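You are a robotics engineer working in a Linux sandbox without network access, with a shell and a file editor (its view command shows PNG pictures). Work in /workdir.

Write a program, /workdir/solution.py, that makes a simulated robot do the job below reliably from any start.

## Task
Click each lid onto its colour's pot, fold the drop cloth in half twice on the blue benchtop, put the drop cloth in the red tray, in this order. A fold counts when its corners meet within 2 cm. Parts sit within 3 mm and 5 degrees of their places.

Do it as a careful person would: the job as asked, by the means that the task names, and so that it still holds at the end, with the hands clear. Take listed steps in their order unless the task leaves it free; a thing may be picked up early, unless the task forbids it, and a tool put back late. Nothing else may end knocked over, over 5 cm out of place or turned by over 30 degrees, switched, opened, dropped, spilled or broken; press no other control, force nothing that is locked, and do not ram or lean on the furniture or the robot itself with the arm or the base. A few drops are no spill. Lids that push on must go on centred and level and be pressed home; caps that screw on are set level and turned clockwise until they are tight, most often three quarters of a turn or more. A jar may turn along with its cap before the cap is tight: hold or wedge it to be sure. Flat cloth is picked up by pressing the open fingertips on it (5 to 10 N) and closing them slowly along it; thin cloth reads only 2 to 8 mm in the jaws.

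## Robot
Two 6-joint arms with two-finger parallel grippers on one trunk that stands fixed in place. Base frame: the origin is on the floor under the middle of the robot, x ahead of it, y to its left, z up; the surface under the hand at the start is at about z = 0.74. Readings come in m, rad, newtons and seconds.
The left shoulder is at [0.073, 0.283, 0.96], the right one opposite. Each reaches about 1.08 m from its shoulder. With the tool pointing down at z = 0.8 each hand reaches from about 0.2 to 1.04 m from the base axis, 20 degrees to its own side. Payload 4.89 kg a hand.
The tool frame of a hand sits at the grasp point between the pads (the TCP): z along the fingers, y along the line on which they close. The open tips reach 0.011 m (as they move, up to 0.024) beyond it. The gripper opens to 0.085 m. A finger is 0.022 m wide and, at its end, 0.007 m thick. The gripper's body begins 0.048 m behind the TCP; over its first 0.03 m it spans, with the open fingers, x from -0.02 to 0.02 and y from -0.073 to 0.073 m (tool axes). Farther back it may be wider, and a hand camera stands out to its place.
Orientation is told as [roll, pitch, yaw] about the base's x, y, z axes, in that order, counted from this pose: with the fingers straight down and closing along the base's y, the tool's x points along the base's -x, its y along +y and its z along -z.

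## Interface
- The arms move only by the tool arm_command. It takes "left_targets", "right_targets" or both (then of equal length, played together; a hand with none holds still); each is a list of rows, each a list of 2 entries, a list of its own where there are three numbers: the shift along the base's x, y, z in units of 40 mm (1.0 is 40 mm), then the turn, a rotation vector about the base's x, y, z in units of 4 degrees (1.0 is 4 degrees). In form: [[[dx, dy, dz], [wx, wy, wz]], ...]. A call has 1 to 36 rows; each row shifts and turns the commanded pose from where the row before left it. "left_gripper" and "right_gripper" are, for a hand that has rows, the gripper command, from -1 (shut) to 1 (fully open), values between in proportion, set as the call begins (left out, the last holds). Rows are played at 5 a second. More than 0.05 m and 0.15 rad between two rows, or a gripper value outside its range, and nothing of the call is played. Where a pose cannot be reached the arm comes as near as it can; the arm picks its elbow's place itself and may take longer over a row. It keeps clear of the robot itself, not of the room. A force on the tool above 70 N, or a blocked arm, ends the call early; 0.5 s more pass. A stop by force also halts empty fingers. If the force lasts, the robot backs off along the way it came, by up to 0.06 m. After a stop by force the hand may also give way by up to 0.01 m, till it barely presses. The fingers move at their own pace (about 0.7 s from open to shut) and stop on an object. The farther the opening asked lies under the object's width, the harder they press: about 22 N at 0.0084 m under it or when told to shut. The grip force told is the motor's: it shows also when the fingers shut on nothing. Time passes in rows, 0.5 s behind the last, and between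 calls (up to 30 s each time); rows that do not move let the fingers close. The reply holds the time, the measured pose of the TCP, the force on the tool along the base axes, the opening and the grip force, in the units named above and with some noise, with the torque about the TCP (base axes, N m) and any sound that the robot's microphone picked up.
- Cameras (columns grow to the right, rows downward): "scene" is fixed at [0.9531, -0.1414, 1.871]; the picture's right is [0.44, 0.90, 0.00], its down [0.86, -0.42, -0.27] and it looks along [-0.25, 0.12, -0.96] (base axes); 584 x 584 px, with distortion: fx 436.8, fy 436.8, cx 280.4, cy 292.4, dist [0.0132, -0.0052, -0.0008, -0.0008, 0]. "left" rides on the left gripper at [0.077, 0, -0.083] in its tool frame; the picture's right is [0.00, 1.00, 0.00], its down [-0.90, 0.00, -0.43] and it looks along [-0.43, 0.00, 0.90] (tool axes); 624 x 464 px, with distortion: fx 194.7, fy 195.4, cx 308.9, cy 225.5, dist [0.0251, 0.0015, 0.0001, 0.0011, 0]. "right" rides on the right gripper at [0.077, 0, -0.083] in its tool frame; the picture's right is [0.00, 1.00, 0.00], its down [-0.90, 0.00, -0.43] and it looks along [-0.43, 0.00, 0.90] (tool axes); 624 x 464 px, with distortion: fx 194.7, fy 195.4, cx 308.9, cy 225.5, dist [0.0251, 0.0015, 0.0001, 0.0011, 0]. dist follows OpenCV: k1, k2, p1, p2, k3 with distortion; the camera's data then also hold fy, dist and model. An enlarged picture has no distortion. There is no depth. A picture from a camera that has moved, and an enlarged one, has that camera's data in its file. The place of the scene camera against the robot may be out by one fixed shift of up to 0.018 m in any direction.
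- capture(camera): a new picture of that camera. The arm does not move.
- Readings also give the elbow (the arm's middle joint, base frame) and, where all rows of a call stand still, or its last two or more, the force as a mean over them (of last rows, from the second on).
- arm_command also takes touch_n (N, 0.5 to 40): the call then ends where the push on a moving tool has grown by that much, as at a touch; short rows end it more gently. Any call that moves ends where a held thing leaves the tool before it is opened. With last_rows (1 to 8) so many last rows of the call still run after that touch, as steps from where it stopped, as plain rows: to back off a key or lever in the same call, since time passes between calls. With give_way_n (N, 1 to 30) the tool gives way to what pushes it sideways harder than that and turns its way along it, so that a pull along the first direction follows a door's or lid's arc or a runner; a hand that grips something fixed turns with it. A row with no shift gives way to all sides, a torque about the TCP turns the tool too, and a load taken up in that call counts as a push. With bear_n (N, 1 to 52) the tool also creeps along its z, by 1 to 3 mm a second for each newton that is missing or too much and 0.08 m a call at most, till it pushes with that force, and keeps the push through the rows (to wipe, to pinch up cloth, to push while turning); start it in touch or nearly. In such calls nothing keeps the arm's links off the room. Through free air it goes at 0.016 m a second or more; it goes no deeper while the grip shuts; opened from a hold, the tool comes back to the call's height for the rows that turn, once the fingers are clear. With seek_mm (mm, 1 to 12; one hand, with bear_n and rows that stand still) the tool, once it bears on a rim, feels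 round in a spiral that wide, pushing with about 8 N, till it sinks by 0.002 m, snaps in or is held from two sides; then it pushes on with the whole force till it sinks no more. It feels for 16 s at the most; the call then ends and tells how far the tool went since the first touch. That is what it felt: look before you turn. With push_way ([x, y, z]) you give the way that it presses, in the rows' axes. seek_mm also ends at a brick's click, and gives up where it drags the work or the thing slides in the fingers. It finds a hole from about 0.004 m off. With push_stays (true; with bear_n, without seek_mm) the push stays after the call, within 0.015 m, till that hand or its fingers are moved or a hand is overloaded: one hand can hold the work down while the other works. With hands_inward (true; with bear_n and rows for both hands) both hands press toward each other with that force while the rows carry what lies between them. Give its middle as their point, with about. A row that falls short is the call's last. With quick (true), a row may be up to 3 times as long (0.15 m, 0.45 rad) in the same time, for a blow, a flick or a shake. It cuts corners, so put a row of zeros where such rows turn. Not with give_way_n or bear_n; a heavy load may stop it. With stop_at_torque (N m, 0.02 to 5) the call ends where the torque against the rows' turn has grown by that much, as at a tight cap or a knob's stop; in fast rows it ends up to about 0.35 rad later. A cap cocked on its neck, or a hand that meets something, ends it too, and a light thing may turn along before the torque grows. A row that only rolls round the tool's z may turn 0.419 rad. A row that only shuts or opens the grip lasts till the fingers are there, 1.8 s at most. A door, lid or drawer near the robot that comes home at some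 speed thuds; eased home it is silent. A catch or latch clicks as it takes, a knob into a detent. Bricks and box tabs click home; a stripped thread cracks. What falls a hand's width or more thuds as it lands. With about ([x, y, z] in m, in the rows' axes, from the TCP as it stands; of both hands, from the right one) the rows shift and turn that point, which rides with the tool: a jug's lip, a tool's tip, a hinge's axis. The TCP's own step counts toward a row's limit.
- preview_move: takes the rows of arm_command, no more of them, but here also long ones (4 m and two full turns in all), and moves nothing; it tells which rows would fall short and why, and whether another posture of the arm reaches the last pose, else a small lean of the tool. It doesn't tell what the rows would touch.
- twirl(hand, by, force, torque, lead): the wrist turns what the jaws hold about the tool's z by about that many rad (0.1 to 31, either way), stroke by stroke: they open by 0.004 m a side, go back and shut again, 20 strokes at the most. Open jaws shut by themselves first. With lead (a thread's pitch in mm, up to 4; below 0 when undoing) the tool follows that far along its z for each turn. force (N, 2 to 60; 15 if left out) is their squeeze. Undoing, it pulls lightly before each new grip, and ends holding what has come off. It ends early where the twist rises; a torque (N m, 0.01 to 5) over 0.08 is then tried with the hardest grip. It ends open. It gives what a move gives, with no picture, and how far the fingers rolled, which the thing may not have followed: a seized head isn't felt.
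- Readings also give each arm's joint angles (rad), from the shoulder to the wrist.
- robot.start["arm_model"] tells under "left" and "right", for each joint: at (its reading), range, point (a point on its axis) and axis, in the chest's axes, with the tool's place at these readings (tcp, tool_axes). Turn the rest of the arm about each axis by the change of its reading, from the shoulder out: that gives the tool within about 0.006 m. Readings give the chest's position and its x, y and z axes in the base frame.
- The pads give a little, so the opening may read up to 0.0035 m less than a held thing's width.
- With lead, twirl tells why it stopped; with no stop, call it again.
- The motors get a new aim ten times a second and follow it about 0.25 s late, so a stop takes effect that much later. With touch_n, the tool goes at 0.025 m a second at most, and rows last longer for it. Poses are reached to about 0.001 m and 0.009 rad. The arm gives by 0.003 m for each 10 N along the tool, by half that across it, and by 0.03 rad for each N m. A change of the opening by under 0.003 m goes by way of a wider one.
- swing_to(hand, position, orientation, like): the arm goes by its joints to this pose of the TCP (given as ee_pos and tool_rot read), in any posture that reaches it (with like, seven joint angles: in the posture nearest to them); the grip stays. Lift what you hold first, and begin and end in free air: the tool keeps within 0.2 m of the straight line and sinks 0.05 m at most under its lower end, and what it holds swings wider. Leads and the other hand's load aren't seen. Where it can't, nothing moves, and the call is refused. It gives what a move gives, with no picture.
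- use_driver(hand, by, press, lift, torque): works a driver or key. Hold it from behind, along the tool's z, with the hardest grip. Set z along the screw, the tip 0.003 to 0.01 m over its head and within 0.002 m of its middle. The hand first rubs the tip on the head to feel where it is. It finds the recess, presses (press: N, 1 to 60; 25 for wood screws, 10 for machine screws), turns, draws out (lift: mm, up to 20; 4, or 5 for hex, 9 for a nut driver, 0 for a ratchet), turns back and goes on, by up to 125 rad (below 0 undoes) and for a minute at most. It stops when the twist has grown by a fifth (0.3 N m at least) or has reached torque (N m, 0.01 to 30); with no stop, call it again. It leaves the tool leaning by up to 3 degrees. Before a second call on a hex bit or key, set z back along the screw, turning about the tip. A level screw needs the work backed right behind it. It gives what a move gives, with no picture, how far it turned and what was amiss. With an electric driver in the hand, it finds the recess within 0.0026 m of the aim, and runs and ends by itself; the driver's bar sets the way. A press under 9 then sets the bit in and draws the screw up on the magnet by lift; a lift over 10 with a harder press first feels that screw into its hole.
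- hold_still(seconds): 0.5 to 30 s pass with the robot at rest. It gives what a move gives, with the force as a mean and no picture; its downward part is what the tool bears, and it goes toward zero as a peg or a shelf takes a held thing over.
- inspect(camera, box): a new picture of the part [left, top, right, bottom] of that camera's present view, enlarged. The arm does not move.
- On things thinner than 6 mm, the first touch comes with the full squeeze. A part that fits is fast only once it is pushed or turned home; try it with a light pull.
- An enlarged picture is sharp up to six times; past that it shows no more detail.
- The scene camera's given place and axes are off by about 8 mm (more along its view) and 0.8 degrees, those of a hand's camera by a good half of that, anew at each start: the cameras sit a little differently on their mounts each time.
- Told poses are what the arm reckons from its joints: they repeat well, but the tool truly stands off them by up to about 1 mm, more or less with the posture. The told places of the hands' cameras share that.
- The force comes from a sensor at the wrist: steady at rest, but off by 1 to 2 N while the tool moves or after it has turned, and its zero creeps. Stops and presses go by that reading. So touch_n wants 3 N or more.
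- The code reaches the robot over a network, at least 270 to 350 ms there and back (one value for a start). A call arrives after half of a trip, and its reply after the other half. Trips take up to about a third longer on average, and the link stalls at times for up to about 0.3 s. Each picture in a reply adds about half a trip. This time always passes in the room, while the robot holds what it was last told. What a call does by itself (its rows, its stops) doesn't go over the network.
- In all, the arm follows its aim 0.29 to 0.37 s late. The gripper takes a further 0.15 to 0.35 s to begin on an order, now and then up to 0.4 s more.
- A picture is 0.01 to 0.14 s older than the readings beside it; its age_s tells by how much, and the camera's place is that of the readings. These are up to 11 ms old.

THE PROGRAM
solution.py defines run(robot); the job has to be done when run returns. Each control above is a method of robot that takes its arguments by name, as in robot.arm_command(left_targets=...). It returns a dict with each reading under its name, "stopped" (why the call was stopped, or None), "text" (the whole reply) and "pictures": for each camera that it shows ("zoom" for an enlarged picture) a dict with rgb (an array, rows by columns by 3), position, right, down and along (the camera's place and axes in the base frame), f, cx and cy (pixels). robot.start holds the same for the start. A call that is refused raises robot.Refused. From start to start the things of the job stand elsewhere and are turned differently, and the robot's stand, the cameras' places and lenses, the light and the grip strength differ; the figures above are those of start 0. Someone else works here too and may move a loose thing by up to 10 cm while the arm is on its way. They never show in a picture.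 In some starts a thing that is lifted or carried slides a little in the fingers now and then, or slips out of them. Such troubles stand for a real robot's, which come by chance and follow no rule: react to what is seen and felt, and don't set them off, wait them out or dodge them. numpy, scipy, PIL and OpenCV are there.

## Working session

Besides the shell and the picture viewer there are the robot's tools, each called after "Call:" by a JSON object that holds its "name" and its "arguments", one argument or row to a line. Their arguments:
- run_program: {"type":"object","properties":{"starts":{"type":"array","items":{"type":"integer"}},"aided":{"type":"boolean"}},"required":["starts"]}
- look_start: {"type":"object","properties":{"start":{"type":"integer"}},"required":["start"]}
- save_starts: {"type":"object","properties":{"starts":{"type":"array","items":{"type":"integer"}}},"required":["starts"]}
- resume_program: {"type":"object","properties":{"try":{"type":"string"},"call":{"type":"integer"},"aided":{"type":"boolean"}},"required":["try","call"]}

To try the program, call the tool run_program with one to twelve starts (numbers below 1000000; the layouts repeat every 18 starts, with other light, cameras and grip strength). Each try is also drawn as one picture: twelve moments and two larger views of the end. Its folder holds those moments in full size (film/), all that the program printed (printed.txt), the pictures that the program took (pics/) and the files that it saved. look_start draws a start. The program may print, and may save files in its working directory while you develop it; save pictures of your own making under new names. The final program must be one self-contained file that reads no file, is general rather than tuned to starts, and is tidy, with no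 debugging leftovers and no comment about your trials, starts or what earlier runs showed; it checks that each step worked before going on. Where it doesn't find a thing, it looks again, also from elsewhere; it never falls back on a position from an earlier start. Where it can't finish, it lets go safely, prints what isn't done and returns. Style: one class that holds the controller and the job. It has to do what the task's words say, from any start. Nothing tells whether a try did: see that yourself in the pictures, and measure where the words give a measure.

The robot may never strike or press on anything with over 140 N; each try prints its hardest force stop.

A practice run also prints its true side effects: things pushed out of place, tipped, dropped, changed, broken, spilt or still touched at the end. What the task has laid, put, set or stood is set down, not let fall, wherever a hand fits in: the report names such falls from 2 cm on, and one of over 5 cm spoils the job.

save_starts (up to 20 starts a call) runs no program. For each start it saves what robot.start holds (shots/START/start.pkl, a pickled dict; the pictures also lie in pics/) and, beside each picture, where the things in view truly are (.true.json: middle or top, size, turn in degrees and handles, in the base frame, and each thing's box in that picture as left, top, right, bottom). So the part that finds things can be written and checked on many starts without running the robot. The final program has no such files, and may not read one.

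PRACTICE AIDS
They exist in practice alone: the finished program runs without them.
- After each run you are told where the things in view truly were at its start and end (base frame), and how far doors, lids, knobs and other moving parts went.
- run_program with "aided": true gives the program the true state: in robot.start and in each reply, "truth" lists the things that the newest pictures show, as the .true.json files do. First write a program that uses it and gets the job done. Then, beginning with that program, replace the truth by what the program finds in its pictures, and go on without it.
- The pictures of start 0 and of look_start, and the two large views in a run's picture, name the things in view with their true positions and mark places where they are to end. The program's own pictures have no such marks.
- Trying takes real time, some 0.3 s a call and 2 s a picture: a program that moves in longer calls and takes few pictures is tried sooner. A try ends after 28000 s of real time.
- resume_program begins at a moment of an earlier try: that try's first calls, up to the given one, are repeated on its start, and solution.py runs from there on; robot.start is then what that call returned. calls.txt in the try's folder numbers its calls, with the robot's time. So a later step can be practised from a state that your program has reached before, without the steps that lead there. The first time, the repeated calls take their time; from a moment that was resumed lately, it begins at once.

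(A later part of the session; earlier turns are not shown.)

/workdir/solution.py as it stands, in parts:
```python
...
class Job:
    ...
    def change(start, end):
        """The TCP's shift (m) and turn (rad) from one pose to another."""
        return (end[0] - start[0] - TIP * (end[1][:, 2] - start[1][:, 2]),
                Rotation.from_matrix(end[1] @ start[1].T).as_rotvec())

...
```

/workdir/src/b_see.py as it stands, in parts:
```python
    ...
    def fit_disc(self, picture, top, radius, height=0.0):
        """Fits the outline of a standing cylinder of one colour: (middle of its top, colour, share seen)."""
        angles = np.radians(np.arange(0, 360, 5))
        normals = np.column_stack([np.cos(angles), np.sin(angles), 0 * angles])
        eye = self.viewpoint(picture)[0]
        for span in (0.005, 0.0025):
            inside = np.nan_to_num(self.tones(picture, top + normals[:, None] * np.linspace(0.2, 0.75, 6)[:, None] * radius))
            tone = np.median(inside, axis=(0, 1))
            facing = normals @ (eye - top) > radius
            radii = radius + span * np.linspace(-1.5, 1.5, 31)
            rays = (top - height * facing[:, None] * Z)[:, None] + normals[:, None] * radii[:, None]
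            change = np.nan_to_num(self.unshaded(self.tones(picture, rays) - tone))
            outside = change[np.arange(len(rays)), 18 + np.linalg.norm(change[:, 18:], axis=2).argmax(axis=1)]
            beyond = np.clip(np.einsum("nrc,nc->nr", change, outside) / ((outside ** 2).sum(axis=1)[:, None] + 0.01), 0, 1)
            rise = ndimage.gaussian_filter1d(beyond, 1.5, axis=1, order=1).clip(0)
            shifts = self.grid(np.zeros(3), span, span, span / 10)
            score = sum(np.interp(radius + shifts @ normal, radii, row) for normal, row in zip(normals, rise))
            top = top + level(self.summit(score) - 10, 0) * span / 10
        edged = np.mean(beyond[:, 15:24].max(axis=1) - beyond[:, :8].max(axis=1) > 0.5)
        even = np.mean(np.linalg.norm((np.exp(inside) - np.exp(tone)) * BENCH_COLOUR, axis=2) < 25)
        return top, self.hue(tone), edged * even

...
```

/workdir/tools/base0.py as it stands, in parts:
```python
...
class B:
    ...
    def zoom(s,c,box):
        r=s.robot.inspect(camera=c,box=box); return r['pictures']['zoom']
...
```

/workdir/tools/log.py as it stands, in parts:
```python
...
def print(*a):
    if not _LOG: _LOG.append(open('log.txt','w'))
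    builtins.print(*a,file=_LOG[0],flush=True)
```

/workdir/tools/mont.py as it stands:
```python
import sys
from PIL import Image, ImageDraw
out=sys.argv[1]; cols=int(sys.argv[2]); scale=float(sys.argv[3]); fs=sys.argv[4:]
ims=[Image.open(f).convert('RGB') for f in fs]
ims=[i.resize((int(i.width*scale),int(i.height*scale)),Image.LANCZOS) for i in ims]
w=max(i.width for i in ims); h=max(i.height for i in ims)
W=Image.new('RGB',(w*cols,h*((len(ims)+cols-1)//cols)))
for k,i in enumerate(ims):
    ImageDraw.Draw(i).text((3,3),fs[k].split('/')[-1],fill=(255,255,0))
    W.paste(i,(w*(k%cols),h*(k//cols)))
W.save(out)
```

Call:
{"name": "run_program", "arguments": {
  "starts": [235,236,239,240,242,243],
  "aided": true
}}

```text
start 235: the program ran to its end; ended at 425 s after 232 calls; force stops 0; side effects: none; picture: runs/039_start235/film.png
truly, at the start (base frame, m): red pot lid middle [0.741, 0.264, 0.746], turned 4.0 degrees; orange pot lid middle [0.611, 0.209, 0.746], turned -29.0 degrees; yellow pot lid middle [0.692, 0.331, 0.746], turned -31.0 degrees; green pot lid middle [0.667, 0.42, 0.746], turned -95.0 degrees; blue pot lid middle [0.74, 0.511, 0.746], turned -67.0 degrees; purple pot lid middle [0.765, 0.349, 0.746], turned -170.0 degrees; pink pot lid middle [0.822, 0.455, 0.746], turned 171.0 degrees; black pot lid middle [0.596, 0.325, 0.746], turned -121.0 degrees; drop cloth middle [0.79, -0.09, 0.741], its own corners [[0.638, 0.107, 0.741], [0.643, -0.29, 0.741], [0.94, -0.283, 0.741], [0.935, 0.105, 0.741]], 100% lying open; blue benchtop top [0.935, -0.05, 0.74], turned 0.0 degrees; cloth tray top [0.901, -0.447, 0.744], turned -88.0 degrees; paint pot set middle [0.865, 0.285, 0.758], turned -90.0 degrees
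truly, at the end (base frame, m): red pot lid middle [0.836, 0.374, 0.774], turned 4.0 degrees; orange pot lid middle [0.836, 0.314, 0.774], turned -28.0 degrees; yellow pot lid middle [0.836, 0.254, 0.774], turned -31.0 degrees; green pot lid middle [0.836, 0.194, 0.774], turned -95.0 degrees; blue pot lid middle [0.896, 0.374, 0.774], turned -67.0 degrees; purple pot lid middle [0.896, 0.314, 0.774], turned -170.0 degrees; pink pot lid middle [0.896, 0.254, 0.774], turned -129.0 degrees; black pot lid middle [0.896, 0.194, 0.774], turned -121.0 degrees; drop cloth middle [0.887, -0.442, 0.749], its own corners [[0.795, -0.368, 0.749], [0.794, -0.372, 0.747], [0.791, -0.375, 0.745], [0.802, -0.367, 0.751]], 26% lying open; blue benchtop top [0.935, -0.05, 0.74], turned 0.0 degrees; cloth tray top [0.901, -0.447, 0.744], turned -88.0 degrees
The lids are on, and the cloth lies folded twice in the tray.

start 236: the program ran to its end; ended at 459 s after 243 calls; force stops 0; side effects: none; picture: runs/039_start236/film.png
truly, at the start (base frame, m): red pot lid middle [0.639, 0.242, 0.746], turned -157.0 degrees; orange pot lid middle [0.628, 0.095, 0.746], turned -38.0 degrees; yellow pot lid middle [0.73, 0.422, 0.746], turned 99.0 degrees; green pot lid middle [0.717, 0.207, 0.746], turned -4.0 degrees; blue pot lid middle [0.673, 0.307, 0.746], turned 178.0 degrees; purple pot lid middle [0.757, 0.108, 0.746], turned 43.0 degrees; pink pot lid middle [0.751, 0.289, 0.746], turned -94.0 degrees; black pot lid middle [0.608, 0.177, 0.746], turned 8.0 degrees; drop cloth middle [0.8, -0.178, 0.741], its own corners [[0.637, 0.01, 0.741], [0.665, -0.386, 0.741], [0.961, -0.362, 0.741], [0.934, 0.024, 0.741]], 100% lying open; blue benchtop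 top [0.935, -0.15, 0.74], turned 0.0 degrees; cloth tray top [0.89, -0.566, 0.744], turned -109.0 degrees; paint pot set middle [0.865, 0.185, 0.758], turned -90.0 degrees
truly, at the end (base frame, m): red pot lid middle [0.834, 0.279, 0.774], turned -166.0 degrees; orange pot lid middle [0.834, 0.219, 0.774], turned -36.0 degrees; yellow pot lid middle [0.835, 0.159, 0.774], turned 100.0 degrees; green pot lid middle [0.835, 0.099, 0.774], turned -3.0 degrees; blue pot lid middle [0.894, 0.279, 0.774], turned 178.0 degrees; purple pot lid middle [0.894, 0.219, 0.774], turned 44.0 degrees; pink pot lid middle [0.895, 0.159, 0.774], turned -94.0 degrees; black pot lid middle [0.895, 0.099, 0.774], turned 8.0 degrees; drop cloth middle [0.877, -0.556, 0.748], its own corners [[0.816, -0.454, 0.749], [0.813, -0.456, 0.747], [0.808, -0.46, 0.745], [0.821, -0.454, 0.752]], 27% lying open; blue benchtop top [0.935, -0.15, 0.74], turned 0.0 degrees; cloth tray top [0.89, -0.566, 0.744], turned -109.0 degrees
The lids are on, and the cloth lies folded twice in the tray.

start 239: the program ran to its end; ended at 471 s after 251 calls; force stops 0; side effects: none; picture: runs/039_start239/film.png
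truly, at the start (base frame, m): red pot lid middle [0.696, 0.315, 0.746], turned 10.0 degrees; orange pot lid middle [0.708, 0.169, 0.746], turned -164.0 degrees; yellow pot lid middle [0.767, 0.398, 0.746], turned -180.0 degrees; green pot lid middle [0.868, 0.454, 0.746], turned -116.0 degrees; blue pot lid middle [0.638, 0.214, 0.746], turned -34.0 degrees; purple pot lid middle [0.635, 0.136, 0.746], turned 88.0 degrees; pink pot lid middle [0.643, 0.423, 0.746], turned 16.0 degrees; black pot lid middle [0.629, 0.296, 0.746], turned 21.0 degrees; drop cloth middle [0.819, -0.074, 0.741], its own corners [[0.667, 0.123, 0.741], [0.672, -0.274, 0.741], [0.969, -0.267, 0.741], [0.964, 0.121, 0.741]], 99% lying open; blue benchtop top [0.935, -0.05, 0.74], turned 0.0 degrees; cloth tray top [0.815, -0.475, 0.744], turned -100.0 degrees; red tray middle [0.815, -0.475, 0.755], turned -100.0 degrees; paint pot set middle [0.865, 0.285, 0.758], turned -90.0 degrees
truly, at the end (base frame, m): red pot lid middle [0.841, 0.376, 0.774], turned 10.0 degrees; orange pot lid middle [0.84, 0.316, 0.774], turned -124.0 degrees; yellow pot lid middle [0.84, 0.256, 0.774], turned -179.0 degrees; green pot lid middle [0.84, 0.196, 0.774], turned -26.0 degrees; blue pot lid middle [0.901, 0.375, 0.774], turned -33.0 degrees; purple pot lid middle [0.9, 0.315, 0.774], turned 91.0 degrees; pink pot lid middle [0.9, 0.255, 0.774], turned 24.0 degrees; black pot lid middle [0.9, 0.195, 0.774], turned 20.0 degrees; drop cloth middle [0.812, -0.467, 0.748], its own corners [[0.731, -0.382, 0.749], [0.731, -0.377, 0.747], [0.73, -0.379, 0.745], [0.737, -0.381, 0.751]], 26% lying open; blue benchtop top [0.935, -0.05, 0.74], turned 0.0 degrees; cloth tray top [0.815, -0.475, 0.744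], turned -100.0 degrees
The lids are on, and the cloth lies folded twice in the tray.

start 240: the program ran to its end; ended at 451 s after 238 calls; force stops 0; side effects: none; picture: runs/039_start240/film.png
truly, at the start (base frame, m): red pot lid middle [0.958, 0.501, 0.746], turned -121.0 degrees; orange pot lid middle [0.794, 0.367, 0.746], turned 89.0 degrees; yellow pot lid middle [0.735, 0.36, 0.746], turned 92.0 degrees; green pot lid middle [0.788, 0.285, 0.746], turned -145.0 degrees; blue pot lid middle [0.789, 0.167, 0.746], turned 76.0 degrees; purple pot lid middle [0.708, 0.227, 0.746], turned -22.0 degrees; pink pot lid middle [0.785, 0.428, 0.746], turned -6.0 degrees; black pot lid middle [0.662, 0.347, 0.746], turned 48.0 degrees; drop cloth middle [0.903, -0.096, 0.741], its own corners [[0.735, 0.087, 0.741], [0.773, -0.308, 0.741], [1.069, -0.276, 0.741], [1.031, 0.11, 0.741]], 100% lying open; blue benchtop top [0.985, -0.05, 0.74], turned 0.0 degrees; cloth tray top [0.873, -0.472, 0.744], turned -88.0 degrees; paint pot set middle [0.915, 0.285, 0.758], turned -90.0 degrees
truly, at the end (base frame, m): red pot lid middle [0.883, 0.376, 0.774], turned -121.0 degrees; orange pot lid middle [0.883, 0.316, 0.774], turned 39.0 degrees; yellow pot lid middle [0.883, 0.256, 0.774], turned 92.0 degrees; green pot lid middle [0.883, 0.196, 0.774], turned -145.0 degrees; blue pot lid middle [0.943, 0.375, 0.774], turned 77.0 degrees; purple pot lid middle [0.943, 0.315, 0.774], turned -23.0 degrees; pink pot lid middle [0.943, 0.255, 0.774], turned -6.0 degrees; black pot lid middle [0.943, 0.195, 0.774], turned 49.0 degrees; drop cloth middle [0.859, -0.466, 0.747], its own corners [[0.759, -0.4, 0.75], [0.759, -0.397,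 0.746], [0.761, -0.401, 0.745], [0.764, -0.4, 0.753]], 26% lying open; blue benchtop top [0.985, -0.05, 0.74], turned 0.0 degrees; cloth tray top [0.872, -0.472, 0.744], turned -88.0 degrees
The lids are on, and the cloth lies folded twice in the tray.

start 242: the program ran to its end; ended at 449 s after 232 calls; force stops 0; side effects: none; picture: runs/039_start242/film.png
truly, at the start (base frame, m): red pot lid middle [0.75, 0.335, 0.746], turned 8.0 degrees; orange pot lid middle [0.667, 0.346, 0.746], turned 110.0 degrees; yellow pot lid middle [0.639, 0.487, 0.746], turned -50.0 degrees; green pot lid middle [0.744, 0.454, 0.746], turned 30.0 degrees; blue pot lid middle [0.719, 0.536, 0.746], turned 115.0 degrees; purple pot lid middle [0.684, 0.255, 0.746], turned 57.0 degrees; pink pot lid middle [0.924, 0.596, 0.746], turned 174.0 degrees; black pot lid middle [0.599, 0.23, 0.746], turned 4.0 degrees; drop cloth middle [0.764, 0.006, 0.741], its own corners [[0.602, 0.194, 0.741], [0.628, -0.202, 0.741], [0.925, -0.178, 0.741], [0.898, 0.208, 0.741]], 100% lying open; blue benchtop top [0.935, 0.05, 0.74], turned 0.0 degrees; cloth tray top [0.785, -0.374, 0.744], turned -104.0 degrees; paint pot set middle [0.865, 0.385, 0.758], turned -90.0 degrees
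truly, at the end (base frame, m): red pot lid middle [0.834, 0.475, 0.774], turned 9.0 degrees; orange pot lid middle [0.835, 0.415, 0.774], turned 110.0 degrees; yellow pot lid middle [0.835, 0.355, 0.774], turned -50.0 degrees; green pot lid middle [0.835, 0.295, 0.774], turned 30.0 degrees; blue pot lid middle [0.894, 0.475, 0.774], turned 115.0 degrees; purple pot lid middle [0.895, 0.415, 0.774], turned 56.0 degrees; pink pot lid middle [0.895, 0.355, 0.774], turned 174.0 degrees; black pot lid middle [0.895, 0.295, 0.774], turned 45.0 degrees; drop cloth middle [0.775, -0.36, 0.747], its own corners [[0.698, -0.267, 0.749], [0.697, -0.267, 0.746], [0.698, -0.271, 0.745], [0.702, -0.269, 0.751]], 27% lying open; blue benchtop top [0.935, 0.05, 0.74], turned 0.0 degrees; cloth tray top [0.784, -0.373, 0.744], turned -104.0 degrees
The lids are on, and the cloth lies folded twice in the tray.

start 243: the program ran to its end; ended at 470 s after 247 calls; force stops 0; side effects: none; picture: runs/039_start243/film.png
truly, at the start (base frame, m): red pot lid middle [0.739, 0.282, 0.746], turned 44.0 degrees; orange pot lid middle [0.662, 0.086, 0.746], turned -109.0 degrees; yellow pot lid middle [0.607, 0.192, 0.746], turned 15.0 degrees; green pot lid middle [0.834, 0.391, 0.746], turned 146.0 degrees; blue pot lid middle [0.638, 0.279, 0.746], turned -44.0 degrees; purple pot lid middle [0.764, 0.169, 0.746], turned 1.0 degrees; pink pot lid middle [0.751, 0.443, 0.746], turned 40.0 degrees; black pot lid middle [0.751, 0.08, 0.746], turned -91.0 degrees; drop cloth middle [0.82, -0.191, 0.741], its own corners [[0.651, -0.009, 0.741], [0.692, -0.404, 0.741], [0.987, -0.37, 0.741], [0.947, 0.016, 0.741]], 100% lying open; blue benchtop top [0.935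, -0.15, 0.74], turned 0.0 degrees; cloth tray top [0.876, -0.541, 0.744], turned -86.0 degrees; paint pot set middle [0.865, 0.185, 0.758], turned -90.0 degrees
truly, at the end (base frame, m): red pot lid middle [0.835, 0.274, 0.774], turned 44.0 degrees; orange pot lid middle [0.835, 0.214, 0.774], turned -108.0 degrees; yellow pot lid middle [0.835, 0.154, 0.774], turned 15.0 degrees; green pot lid middle [0.835, 0.094, 0.774], turned 147.0 degrees; blue pot lid middle [0.895, 0.275, 0.774], turned -43.0 degrees; purple pot lid middle [0.895, 0.215, 0.774], turned 2.0 degrees; pink pot lid middle [0.895, 0.155, 0.774], turned 40.0 degrees; black pot lid middle [0.895, 0.095, 0.774], turned -91.0 degrees; drop cloth middle [0.869, -0.543, 0.748], its own corners [[0.767, -0.482, 0.749], [0.778, -0.466, 0.745], [0.77, -0.474, 0.745], [0.776, -0.479, 0.753]], 27% lying open; blue benchtop top [0.935, -0.15, 0.74], turned 0.0 degrees; cloth tray top [0.876, -0.541, 0.744], turned -86.0 degrees
The lids are on, and the cloth lies folded twice in the tray.
```

```bash
cd /workdir && python3 tools/tr.py 039; ./py tools/mont.py /tmp/m.png 3 0.6 $(for d in runs/039_*; do ls $d/pics/*zoom.png | tail -1; done)
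```

```text
039_start235 #0 pinch:2.3/2.3 [L -1,-5,2 R 1,1,4] #1 pinch:5.2 pat [z1 -3,1,1 -6,0,3 -5,4,7] #2 [z-4 1,3,3 0,7,5 3,6,10] scoop:4.0 [z254 2,3,3 12,13,12 28,11,15] [z11 3,1,-1 4,12,8 11,15,12] pat [z5 3,3,2 4,7,4 11,8,6] #3
039_start236 !close_pot !find_tray #0 pinch:2.0/2.4 [L 0,-4,2 R 0,2,3] !find_tray #1 pinch:4.8 pat [z1 -3,2,1 -5,-1,3 -4,2,7] #2 [z-3 1,3,3 -2,5,5 2,4,10] scoop:4.0 [z254 0,3,-1 9,8,9 19,7,9] [z5 5,4,1 7,6,3 13,6,7] pat #3
039_start239 !close_pot <95:left> !close_pot !find_tray #0 pinch:2.0/2.4 [L 1,-6,3 R 4,2,4] !find_tray #1 pinch:5.3 pat [z1 -1,2,2 4,-2,5 4,2,7] #2 [z-1 2,2,3 -2,-3,6 3,-3,9] scoop:4.1 [z248 10,2,6 19,-2,14 25,-3,13] [z5 1,2,2 1,-3,4 7,-2,7] pat #3
039_start240 <7:reach> !find_tray #0 pinch:2.1/2.3 [L -3,-3,1 R 1,1,3] #1 pinch:4.8 pat [z1 -4,2,1 -1,-4,6 2,-1,8] #2 [z-1 1,4,2 -4,2,6 -1,-1,9] scoop:4.0 [z264 3,2,3 17,0,13 18,-3,11] [z5 -3,4,1 -3,1,5 2,0,7] !find_cloth pat !find_cloth #3
039_start242 !find_tray #0 pinch:2.5/2.5 [L -1,-3,1 R 0,2,4] !find_tray #1 pinch:5.0 pat [z1 -4,3,1 -4,-1,6 -1,2,7] !find_tray #2 [z-2 2,4,3 -2,4,7 1,2,9] scoop:4.0 [z262 0,3,0 16,0,13 19,-5,11] [z5 -1,4,1 0,4,3 4,2,6] pat #3
039_start243 <7:reach> !find_tray #0 pinch:2.4/2.4 [L 5,-5,5 R -1,8,3] #1 pinch:5.2 pat [z1 -8,9,1 9,-7,5 7,0,8] #2 [z-1 9,8,3 -8,-9,5 -1,-7,9] [z1 9,8,1 -7,-9,5 0,-7,8] scoop:4.1 [z261 4,7,-6 2,-10,9 7,-7,6] [z5 8,9,0 -3,-7,4 6,-3,9] !find_cloth pat !find_cloth #3
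```

View /tmp/m.png

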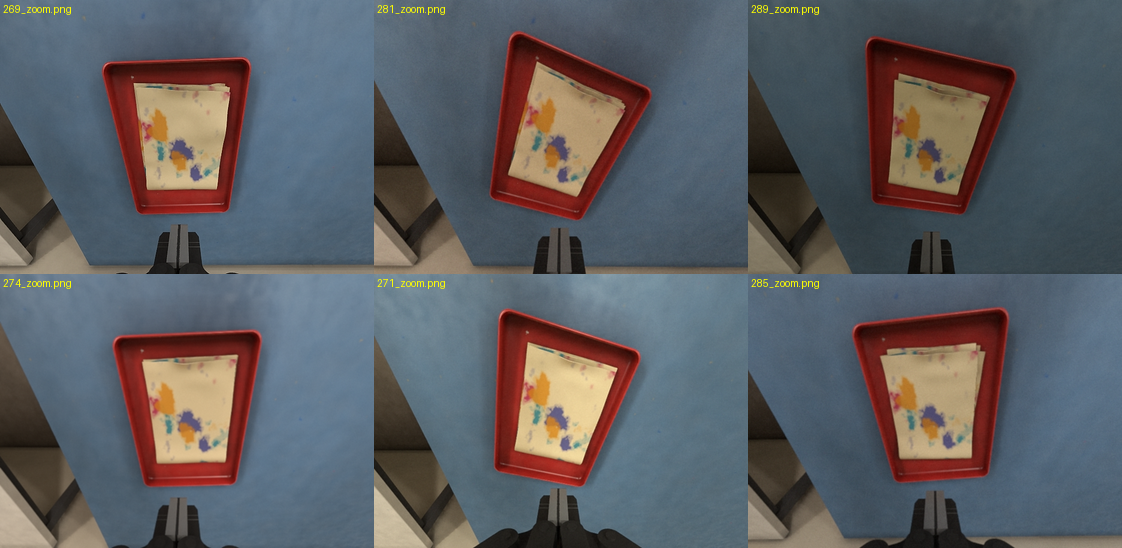

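```bash
cd /workdir && ls runs/039_start243/film runs/039_start243/pics | tr '\n' ' '; ./py - <<'E'
from PIL import Image
import glob
ims=[]
for s in (243,239,235):
    p=sorted(glob.glob(f'/workdir/runs/039_start{s}/pics/*zoom.png'))[-1]
    im=Image.open(p); print(im.size)
    ims.append(im.crop((170,50,450,370)).resize((560,640),Image.LANCZOS))
o=Image.new('RGB',(1680,640))
for i,im in enumerate(ims): o.paste(im,(560*i,0))
o.save('/tmp/m.png')
E
```

```text
runs/039_start243/film: 00_0s.png 01_17s.png 02_46s.png 03_67s.png 04_93s.png 05_120s.png 06_152s.png 07_192s.png 08_240s.png 09_334s.png 10_425s.png 11_470s.png  runs/039_start243/pics: 000_left.json 000_left.png 000_right.json 000_right.png 000_scene.json 000_scene.png 002_scene.json 002_scene.png 003_scene.json 003_scene.png 004_zoom.json 004_zoom.png 009_zoom.json 009_zoom.png 012_zoom.json 012_zoom.png 016_zoom.json 016_zoom.png 022_zoom.json 022_zoom.png 025_zoom.json 025_zoom.png 029_zoom.json 029_zoom.png 032_scene.json 032_scene.png 033_scene.json 033_scene.png 034_scene.json 034_scene.png 035_zoom.json 035_zoom.png 036_zoom.json 036_zoom.png 040_zoom.json 040_zoom.png 046_zoom.json 046_zoom.png 057_zoom.json 057_zoom.png 063_zoom.json 063_zoom.png 073_zoom.json 073_zoom.png 079_zoom.json 079_zoom.png 089_zoom.json 089_zoom.png 096_zoom.json 096_zoom.png 105_zoom.json 105_zoom.png 111_zoom.json 111_zoom.png 121_zoom.json 121_zoom.png 127_zoom.json 127_zoom.png 136_zoom.json 136_zoom.png 142_zoom.json 142_zoom.png 151_zoom.json 151_zoom.png 157_zoom.json 157_zoom.png 165_zoom.json 165_zoom.png 166_zoom.json 166_zoom.png 170_zoom.json 170_zoom.png 174_zoom.json 174_zoom.png 177_left.json 177_left.png 189_zoom.json 189_zoom.png 190_zoom.json 190_zoom.png 200_zoom.json 200_zoom.png 205_right.json 205_right.png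 213_right.json 213_right.png 227_zoom.json 227_zoom.png 238_zoom.json 238_zoom.png 249_zoom.json 249_zoom.png 260_right.json 260_right.png 273_zoom.json 273_zoom.png 276_scene.json 276_scene.png 285_zoom.json 285_zoom.png 287_scene.json 287_scene.png (624, 458)
(624, 458)
(624, 458)
```

View /tmp/m.png

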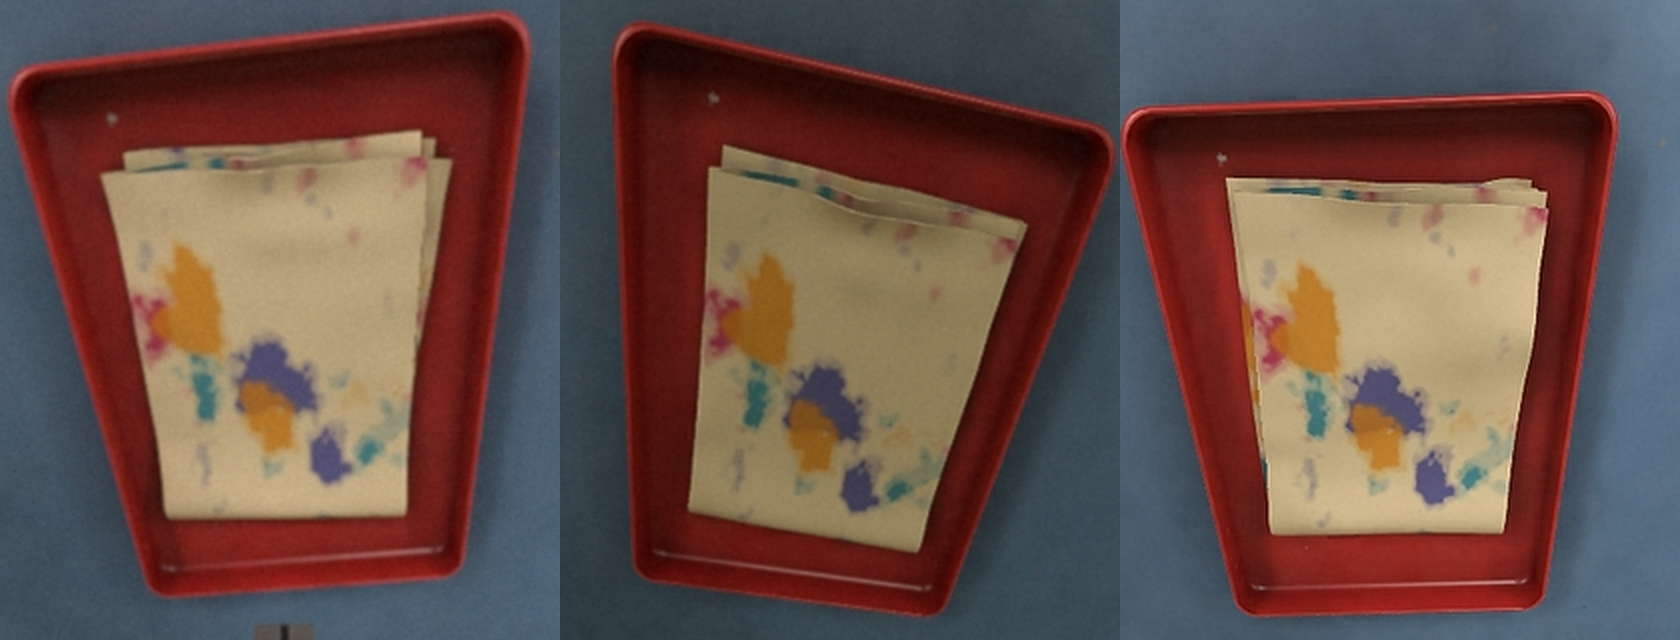

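Call:
{"name": "run_program", "arguments": {
  "starts": [245,246,247,248,249,251],
  "aided": true
}}

```text
start 245: the program ran to its end; ended at 491 s after 254 calls; force stops 0; side effects: none; picture: runs/040_start245/film.png
truly, at the start (base frame, m): red pot lid middle [0.76, 0.223, 0.746], turned 19.0 degrees; orange pot lid middle [0.807, 0.299, 0.746], turned -18.0 degrees; yellow pot lid middle [0.677, 0.225, 0.746], turned -80.0 degrees; green pot lid middle [0.687, 0.435, 0.746], turned -104.0 degrees; blue pot lid middle [0.664, 0.297, 0.746], turned -4.0 degrees; purple pot lid middle [0.744, 0.308, 0.746], turned -179.0 degrees; pink pot lid middle [0.785, 0.443, 0.746], turned -18.0 degrees; black pot lid middle [0.789, 0.529, 0.746], turned 45.0 degrees; drop cloth middle [0.85, -0.028, 0.741], its own corners [[0.687, 0.16, 0.741], [0.715, -0.236, 0.741], [1.011, -0.212, 0.741], [0.984, 0.174, 0.741]], 100% lying open; blue benchtop top [0.985, 0.0, 0.74], turned 0.0 degrees; cloth tray top [0.845, -0.408, 0.744], turned -114.0 degrees
truly, at the end (base frame, m): red pot lid middle [0.884, 0.432, 0.774], turned 20.0 degrees; orange pot lid middle [0.884, 0.372, 0.774], turned -21.0 degrees; yellow pot lid middle [0.884, 0.312, 0.774], turned -80.0 degrees; green pot lid middle [0.883, 0.252, 0.774], turned -103.0 degrees; blue pot lid middle [0.944, 0.431, 0.774], turned -5.0 degrees; purple pot lid middle [0.944, 0.371, 0.774], turned -179.0 degrees; pink pot lid middle [0.944, 0.311, 0.774], turned -18.0 degrees; black pot lid middle [0.943, 0.251, 0.774], turned 46.0 degrees; drop cloth middle [0.833, -0.394, 0.747], its own corners [[0.771, -0.293, 0.752], [0.775, -0.288, 0.746], [0.772, -0.292, 0.745], [0.776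, -0.295, 0.754]], 26% lying open; blue benchtop top [0.985, 0.0, 0.74], turned 0.0 degrees; cloth tray top [0.845, -0.408, 0.744], turned -114.0 degrees
The lids are on, and the cloth lies folded twice in the tray.

start 246: the program ran to its end; ended at 465 s after 233 calls; force stops 0; side effects: none; picture: runs/040_start246/film.png
truly, at the start (base frame, m): red pot lid middle [0.695, 0.322, 0.746], turned -108.0 degrees; orange pot lid middle [0.636, 0.142, 0.746], turned -159.0 degrees; yellow pot lid middle [0.665, 0.409, 0.746], turned -71.0 degrees; green pot lid middle [0.711, 0.251, 0.746], turned -22.0 degrees; blue pot lid middle [0.634, 0.214, 0.746], turned 66.0 degrees; purple pot lid middle [0.71, 0.105, 0.746], turned -48.0 degrees; pink pot lid middle [0.93, 0.445, 0.746], turned 13.0 degrees; black pot lid middle [0.63, 0.28, 0.746], turned -4.0 degrees; drop cloth middle [0.764, -0.133, 0.741], its own corners [[0.592, 0.047, 0.741], [0.639, -0.348, 0.741], [0.934, -0.309, 0.741], [0.887, 0.076, 0.741]], 100% lying open; blue benchtop top [0.935, -0.1, 0.74], turned 0.0 degrees; cloth tray top [0.875, -0.538, 0.744], turned -99.0 degrees; paint pot set middle [0.865, 0.235, 0.758], turned -90.0 degrees
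truly, at the end (base frame, m): red pot lid middle [0.836, 0.324, 0.774], turned -108.0 degrees; orange pot lid middle [0.836, 0.264, 0.774], turned -159.0 degrees; yellow pot lid middle [0.837, 0.204, 0.774], turned -70.0 degrees; green pot lid middle [0.837, 0.144, 0.774], turned -22.0 degrees; blue pot lid middle [0.896, 0.324, 0.774], turned 66.0 degrees; purple pot lid middle [0.896, 0.264, 0.774], turned -7.0 degrees; pink pot lid middle [0.897, 0.204, 0.774], turned 11.0 degrees; black pot lid middle [0.897, 0.144, 0.774], turned 36.0 degrees; drop cloth middle [0.861, -0.536, 0.75], its own corners [[0.779, -0.451, 0.75], [0.788, -0.445, 0.745], [0.776, -0.453, 0.745], [0.785, -0.452, 0.752]], 25% lying open; blue benchtop top [0.935, -0.1, 0.74], turned 0.0 degrees; cloth tray top [0.874, -0.538, 0.744], turned -99.0 degrees
The lids are on, and the cloth lies folded twice in the tray.

start 247: the program ran to its end; ended at 464 s after 234 calls; force stops 0; side effects: none; picture: runs/040_start247/film.png
truly, at the start (base frame, m): red pot lid middle [0.615, 0.26, 0.746], turned -79.0 degrees; orange pot lid middle [0.63, 0.364, 0.746], turned -10.0 degrees; yellow pot lid middle [0.632, 0.433, 0.746], turned 131.0 degrees; green pot lid middle [0.631, 0.529, 0.746], turned 51.0 degrees; blue pot lid middle [0.739, 0.294, 0.746], turned -99.0 degrees; purple pot lid middle [0.707, 0.2, 0.746], turned 118.0 degrees; pink pot lid middle [0.727, 0.376, 0.746], turned -140.0 degrees; black pot lid middle [0.775, 0.532, 0.746], turned 120.0 degrees; drop cloth middle [0.786, -0.043, 0.741], its own corners [[0.622, 0.144, 0.741], [0.652, -0.252, 0.741], [0.948, -0.227, 0.741], [0.919, 0.16, 0.741]], 100% lying open; blue benchtop top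 [0.935, 0.0, 0.74], turned 0.0 degrees; cloth tray top [0.896, -0.389, 0.744], turned -111.0 degrees; paint pot set middle [0.865, 0.335, 0.758], turned -90.0 degrees
truly, at the end (base frame, m): red pot lid middle [0.836, 0.421, 0.774], turned -80.0 degrees; orange pot lid middle [0.836, 0.361, 0.774], turned -10.0 degrees; yellow pot lid middle [0.836, 0.301, 0.774], turned 172.0 degrees; green pot lid middle [0.836, 0.241, 0.774], turned 51.0 degrees; blue pot lid middle [0.896, 0.421, 0.774], turned -99.0 degrees; purple pot lid middle [0.896, 0.361, 0.774], turned 119.0 degrees; pink pot lid middle [0.896, 0.301, 0.774], turned -141.0 degrees; black pot lid middle [0.896, 0.241, 0.774], turned 121.0 degrees; drop cloth middle [0.893, -0.378, 0.747], its own corners [[0.831, -0.276, 0.749], [0.829, -0.276, 0.746], [0.828, -0.279, 0.745], [0.836, -0.277, 0.751]], 27% lying open; blue benchtop top [0.935, 0.0, 0.74], turned 0.0 degrees; cloth tray top [0.896, -0.389, 0.744], turned -111.0 degrees
The lids are on, and the cloth lies folded twice in the tray.

start 248: the program ran to its end; ended at 459 s after 232 calls; force stops 0; side effects: none; picture: runs/040_start248/film.png
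truly, at the start (base frame, m): red pot lid middle [0.742, 0.259, 0.746], turned 114.0 degrees; orange pot lid middle [0.763, 0.097, 0.746], turned 101.0 degrees; yellow pot lid middle [0.658, 0.442, 0.746], turned -97.0 degrees; green pot lid middle [0.741, 0.189, 0.746], turned 13.0 degrees; blue pot lid middle [0.64, 0.093, 0.746], turned 123.0 degrees; purple pot lid middle [0.65, 0.207, 0.746], turned 177.0 degrees; pink pot lid middle [0.733, 0.358, 0.746], turned -9.0 degrees; black pot lid middle [0.659, 0.317, 0.746], turned -163.0 degrees; drop cloth middle [0.826, -0.143, 0.741], its own corners [[0.664, 0.045, 0.741], [0.69, -0.351, 0.741], [0.987, -0.328, 0.741], [0.96, 0.059, 0.741]], 100% lying open; blue benchtop top [0.935, -0.1, 0.74], turned 0.0 degrees; cloth tray top [0.842, -0.507, 0.744], turned -88.0 degrees; paint pot set middle [0.865, 0.235, 0.758], turned -90.0 degrees; red tray middle [0.842, -0.507, 0.755], turned -88.0 degrees
truly, at the end (base frame, m): red pot lid middle [0.835, 0.327, 0.774], turned 153.0 degrees; orange pot lid middle [0.835, 0.267, 0.774], turned 101.0 degrees; yellow pot lid middle [0.835, 0.207, 0.774], turned -98.0 degrees; green pot lid middle [0.835, 0.147, 0.774], turned 13.0 degrees; blue pot lid middle [0.895, 0.327, 0.774], turned 122.0 degrees; purple pot lid middle [0.895, 0.267, 0.774], turned 177.0 degrees; pink pot lid middle [0.895, 0.207, 0.774], turned -9.0 degrees; black pot lid middle [0.895, 0.147, 0.774], turned -162.0 degrees; drop cloth middle [0.831, -0.504, 0.747], its own corners [[0.73, -0.441, 0.75], [0.735, -0.431, 0.746], [0.733, -0.434, 0.745], [0.736, -0.44, 0.752]], 27% lying open; blue benchtop top [0.935, -0.1, 0.74], turned 0.0 degrees; cloth tray top [0.842, -0.507, 0.744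], turned -88.0 degrees
The lids are on, and the cloth lies folded twice in the tray.

start 249: the program ran to its end; ended at 504 s after 256 calls; force stops 0; side effects: none; picture: runs/040_start249/film.png
truly, at the start (base frame, m): red pot lid middle [0.674, 0.118, 0.746], turned 93.0 degrees; orange pot lid middle [0.615, 0.143, 0.746], turned -4.0 degrees; yellow pot lid middle [0.648, 0.213, 0.746], turned -69.0 degrees; green pot lid middle [0.607, 0.009, 0.746], turned 169.0 degrees; blue pot lid middle [0.76, 0.204, 0.746], turned 113.0 degrees; purple pot lid middle [0.744, 0.104, 0.746], turned 33.0 degrees; pink pot lid middle [0.685, 0.421, 0.746], turned 78.0 degrees; black pot lid middle [0.701, 0.3, 0.746], turned 46.0 degrees; drop cloth middle [0.809, -0.193, 0.741], its own corners [[0.642, -0.009, 0.741], [0.678, -0.404, 0.741], [0.974, -0.374, 0.741], [0.938, 0.013, 0.741]], 100% lying open; blue benchtop top [0.935, -0.15, 0.74], turned 0.0 degrees; cloth tray top [0.853, -0.557, 0.744], turned -88.0 degrees; red tray middle [0.853, -0.557, 0.755], turned -88.0 degrees
truly, at the end (base frame, m): red pot lid middle [0.834, 0.278, 0.774], turned 94.0 degrees; orange pot lid middle [0.834, 0.218, 0.774], turned -5.0 degrees; yellow pot lid middle [0.834, 0.158, 0.774], turned -72.0 degrees; green pot lid middle [0.834, 0.098, 0.774], turned 174.0 degrees; blue pot lid middle [0.894, 0.278, 0.774], turned 113.0 degrees; purple pot lid middle [0.894, 0.218, 0.774], turned 33.0 degrees; pink pot lid middle [0.894, 0.158, 0.774], turned 78.0 degrees; black pot lid middle [0.894, 0.098, 0.774], turned 46.0 degrees; drop cloth middle [0.839, -0.553, 0.748], its own corners [[0.745, -0.479, 0.748], [0.746, -0.476, 0.746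], [0.745, -0.479, 0.745], [0.748, -0.481, 0.752]], 26% lying open; blue benchtop top [0.935, -0.15, 0.74], turned 0.0 degrees; cloth tray top [0.853, -0.557, 0.744], turned -88.0 degrees
The lids are on, and the cloth lies folded twice in the tray.

start 251: the program ran to its end; ended at 432 s after 232 calls; force stops 0; side effects: none; picture: runs/040_start251/film.png
truly, at the start (base frame, m): red pot lid middle [0.703, 0.392, 0.746], turned -44.0 degrees; orange pot lid middle [0.669, 0.252, 0.746], turned 4.0 degrees; yellow pot lid middle [0.617, 0.329, 0.746], turned 27.0 degrees; green pot lid middle [0.866, 0.49, 0.746], turned 170.0 degrees; blue pot lid middle [0.617, 0.458, 0.746], turned 9.0 degrees; purple pot lid middle [0.61, 0.232, 0.746], turned -93.0 degrees; pink pot lid middle [0.695, 0.148, 0.746], turned -22.0 degrees; black pot lid middle [0.688, 0.321, 0.746], turned 22.0 degrees; drop cloth middle [0.86, -0.08, 0.741], its own corners [[0.703, 0.113, 0.741], [0.718, -0.284, 0.741], [1.015, -0.269, 0.741], [1.0, 0.118, 0.741]], 100% lying open; blue benchtop top [0.935, -0.05, 0.74], turned 0.0 degrees; cloth tray top [0.788, -0.458, 0.744], turned -91.0 degrees; paint pot set middle [0.865, 0.285, 0.758], turned -90.0 degrees
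truly, at the end (base frame, m): red pot lid middle [0.836, 0.371, 0.774], turned -45.0 degrees; orange pot lid middle [0.836, 0.311, 0.774], turned -16.0 degrees; yellow pot lid middle [0.836, 0.251, 0.774], turned 27.0 degrees; green pot lid middle [0.836, 0.191, 0.774], turned 170.0 degrees; blue pot lid middle [0.896, 0.371, 0.774], turned 9.0 degrees; purple pot lid middle [0.896, 0.311, 0.774], turned -94.0 degrees; pink pot lid middle [0.896, 0.251, 0.774], turned 8.0 degrees; black pot lid middle [0.896, 0.191, 0.774], turned 23.0 degrees; drop cloth middle [0.78, -0.452, 0.747], its own corners [[0.682, -0.386, 0.751], [0.683, -0.381, 0.747], [0.684, -0.383, 0.745], [0.687, -0.386, 0.753]], 27% lying open; blue benchtop top [0.935, -0.05, 0.74], turned 0.0 degrees; cloth tray top [0.788, -0.458, 0.744], turned -91.0 degrees
The lids are on, and the cloth lies folded twice in the tray.
```

```bash
cd /workdir && python3 tools/tr.py 040; grep -n "reach" runs/039_start243/log.txt | head -5; sed -n 1,14p runs/039_start243/log.txt | cut -c1-260; grep -n -B8 -A14 "held thing" runs/039_start239/log.txt | cut -c1-220
```

```text
040_start245 !find_tray #0 pinch:2.4/2.4 [L -2,-3,2 R 1,2,3] !find_tray #1 [L -2,-3,2 R 1,2,3] !find_tray #1 pinch:5.6 pat [z1 -5,1,1 2,-3,7 3,1,9] !find_tray #2 [z-3 1,5,3 -3,-2,9 1,-3,11] scoop:4.0 [z265 2,1,1 8,-6,11 16,-13,10] [z5 3,4,1 -1,-1,7 5,-3,9] pat #3
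040_start246 !find_tray #0 pinch:2.5/2.5 [L 1,-3,3 R -1,2,3] !find_tray #1 pinch:4.8 pat [z1 -5,3,1 5,-10,7 4,-4,9] #2 [z1 3,5,1 -9,-5,7 -3,-3,8] scoop:3.9 [z262 1,5,-3 1,-3,11 11,-5,8] [z5 14,7,0 5,2,3 14,3,7] pat [z5 12,8,0 3,2,5 9,1,7] #3
040_start247 !find_tray #0 pinch:2.4/2.4 [L 1,-4,2 R 2,2,4] !find_tray #1 pinch:4.8 pat [z1 -3,1,1 -4,-2,3 -3,1,7] #2 [z-1 2,3,3 -1,4,5 2,4,9] scoop:4.0 [z254 2,3,-4 9,6,3 25,2,9] [z5 1,3,1 3,3,3 8,2,7] pat #3
040_start248 !find_tray #0 pinch:2.3/2.3 [L 1,-4,2 R 1,3,3] #1 pinch:5.3 pat [z1 -3,2,2 9,-7,7 9,-2,9] #2 [z0 3,3,3 -6,-10,7 -2,-9,9] scoop:4.0 [z258 5,4,-1 5,-7,11 11,-7,10] [z5 2,3,1 -3,-7,5 3,-6,7] pat #3
040_start249 <7:reach> !find_tray #0 pinch:2.3/2.3 [L -1,-5,2 R 2,2,4] #1 pinch:4.8 pat [z1 -2,2,2 2,-3,4 5,0,8] #2 [z-23 -6,3,8 -9,0,8 -12,-3,21] [z-10 1,3,4 -3,0,5 -2,-2,13] [z-4 1,3,4 -2,-1,5 0,-3,11] scoop:4.0 [z256 13,5,8 22,2,16 28,-3,17] [z5 0,3,1 -1,-1,3 3,-2,7] pat #3
040_start251 !find_tray #0 pinch:2.3/2.3 [L 1,-6,2 R 3,1,3] #1 pinch:5.3 pat [z1 -2,2,2 4,-1,5 5,3,9] #2 [z-2 2,2,4 0,-4,6 3,-5,11] scoop:4.2 [z255 8,1,6 19,-3,14 25,-6,12] [z5 -2,2,2 -2,-3,6 3,-3,8] pat #3
10:7 12.2  l n24 [0.7599, -0.1551, 0.9192] F[-1.3, -1.0, 1.8] g17 op 0.0000 left hand out of reach, approached as far as the arm can: row 22 (row 22: joint 3 at its end (1 is at the shoulder); short by 0.021 m and 0.035 rad) 
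12:9 preview every row is in reach
START 02:40:13
1 3.4  l n13 [0.4202, 0.5501, 1.0242] F[-0.2, -0.3, -0.3] g0 op 0.0853 r n13 [0.4201, -0.5501, 1.0238] F[0.9, -0.6, -0.3] g0 op 0.0853 
2 capture scene 
=> find_bench [[0.584, -0.856], [0.584, 0.552], [1.308, 0.552], [1.308, -0.856]] 
3 capture scene 
=> find_cloth [[0.7014, -0.4081], [0.6604, -0.0116], [0.9599, 0.0146], [1.0021, -0.3737]] 
4 inspect scene 
5 preview left hand would fall short: row 1 (row 1: joint 3 at its end (1 is at the shoulder); short by 0.035 m and 0.03
6 preview left hand would fall short: row 1 (row 1: joint 3 at its end (1 is at the shoulder); short by 0.031 m and 0.03
7 12.2  l n24 [0.7599, -0.1551, 0.9192] F[-1.3, -1.0, 1.8] g17 op 0.0000 left hand out of reach, approached as far as the arm can: row 22 (row 22: joint 3 at its end (1 is at the shoulder); short by 0.021 m and 0.035 rad) 
8 inspect left 
9 preview every row is in reach
10 16.5  l n12 [0.845, -0.1304, 0.8345] F[-1.7, -0.7, -0.3] g17 op 0.0000 
11 inspect left 
108-=> close_pot False 
109-=> free_yaw 0 
110-90 158.8  l n12 [0.6311, 0.1341, 0.8227] F[0.1, -0.3, -0.4] g0 op 0.0544 
111-91 inspect left 
112-=> disc_near [0.6325, 0.1363, 0.752] ERR [-2.5, 0.3]
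113-92 160.6  l n2 [0.6268, 0.1369, 0.7968] F[0.1, -0.3, 0.0] g0 op 0.0544 
114-93 163.1 {'touch_n': 8} l n8 [0.6275, 0.1367, 0.7662] F[0.8, -0.3, -0.3] g0 op 0.0544 
115-94 164.7  l n1 [0.6275, 0.1367, 0.7663] F[0.4, -0.7, -0.5] g43 op 0.0399 
116:95 167.0  l n15 [0.7325, 0.1988, 0.8131] F[0.4, -1.2, 0.9] g0 op 0.0245 stopped in row 8 (left hand): the held thing left the tool; the commanded pose is now the measured one 
117-96 168.8  l n1 [0.732, 0.1993, 0.8121] F[-0.3, 0.3, -0.1] g0 op 0.0496 
118-97 170.1  l n2 [0.7318, 0.1995, 0.8466] F[0.0, 0.0, -0.3] g0 op 0.0496 
119-=> close_pot False 
120-=> free_yaw 0 
121-99 173.1  l n8 [0.7599, 0.3941, 0.8212] F[0.3, -0.1, -0.1] g0 op 0.0544 
122-100 inspect left 
123-=> disc_near [0.7659, 0.3984, 0.752] ERR [-1.1, 0.4]
124-101 174.9  l n2 [0.76, 0.3992, 0.7959] F[0.7, 0.5, 0.2] g0 op 0.0544 
125-102 177.4 {'touch_n': 8} l n8 [0.7602, 0.3994, 0.7657] F[-0.6, -0.4, -0.6] g0 op 0.0544 
126-103 179.1  l n1 [0.7602, 0.3994, 0.7659] F[-0.6, -0.2, -0.1] g43 op 0.0399 
127-104 182.0  l n9 [0.8608, 0.2517, 0.8109] F[-0.8, 0.0, -0.4] g43 op 0.0396 
128-105 inspect left 
129-=> disc_near [0.8374, 0.2552, 0.7763] ERR [-1.6, 0.2]
130-106 184.1  l n3 [0.8319, 0.2557, 0.81] F[0.4, -0.8, -1.1] g43 op 0.0396 
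```

```bash
cd /workdir && python3 - <<'E'
p='src/b_see.py'; s=open(p).read()
old='''            outside = change[np.arange(len(rays)), 18 + np.linalg.norm(change[:, 18:], axis=2).argmax(axis=1)]
            beyond = np.clip(np.einsum("nrc,nc->nr", change, outside) / ((outside ** 2).sum(axis=1)[:, None] + 0.01), 0, 1)
'''
new='''            ground = change[np.arange(len(rays)), 18 + np.linalg.norm(change[:, 18:], axis=2).argmax(axis=1)]
            beyond = np.clip(np.einsum("nrc,nc->nr", change, ground) / ((ground ** 2).sum(axis=1)[:, None] + 0.01), 0, 1)
'''
assert old in s
open(p,'w').write(s.replace(old,new))
E
./mk; grep -n -i "truth\|open(\|pickle\|start [0-9]\|debug\|trial\|K\[" solution.py; python3 -m pyflakes solution.py 2>&1 | head; awk 'length>126' solution.py | wc -l; grep -n "^class\|^def \|print(" solution.py; mkdir -p keep; cp solution.py keep/final_v1.py; cp -r src keep/src_v1; sed -n 66,80p solution.py; sed -n 160,170p solution.py
```

```text
891 solution.py
python3.13: No module named pyflakes
0
31:def unit(vector):
35:def level(point, z=BENCH):
39:def turn(axis, degrees):
43:def heading(vector):
47:def outside(corners, point):
52:def alike(hue, other):
56:def attitude(yaw=0.0, lean=0.0):
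61:class Job:
873:                print(f"Looking again, since {trouble}.")
883:            print("The lids are on, and the cloth lies folded twice in the tray.")
885:            print(f"Not done: {'; '.join(self.to_do)}. Reason: {trouble}.")
890:def run(robot):
        self.reply = robot.start
        self.aim = {hand: self.pose(hand) for hand in HANDS}
        self.mount_error = {camera: np.zeros(6) for camera in ("scene",) + HANDS}
        self.bench = self.cloth = self.tray = None      # corners: near right, near left, far left, far right
        self.pots = []
        self.to_do = STEPS

    # ------------------------------------------------------------------ moving

    def pose(self, hand):
        axes = Rotation.from_euler("xyz", self.reply[hand + "_tool_rot"]).as_matrix() @ attitude()
        return np.array(self.reply[hand + "_ee_pos"]) + TIP * axes[:, 2], axes

    def opening(self, hand):
        return self.reply[hand + "_opening"]
        self.park("left")
        if self.reaches("right", pose):
            return "right"
        self.park("right")
        return "left"

    # ------------------------------------------------------------------ pictures

    def look(self, camera, part=None):
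        if part is None:
            return self.prepare(camera, self.robot.capture(camera=camera)["pictures"][camera])
```

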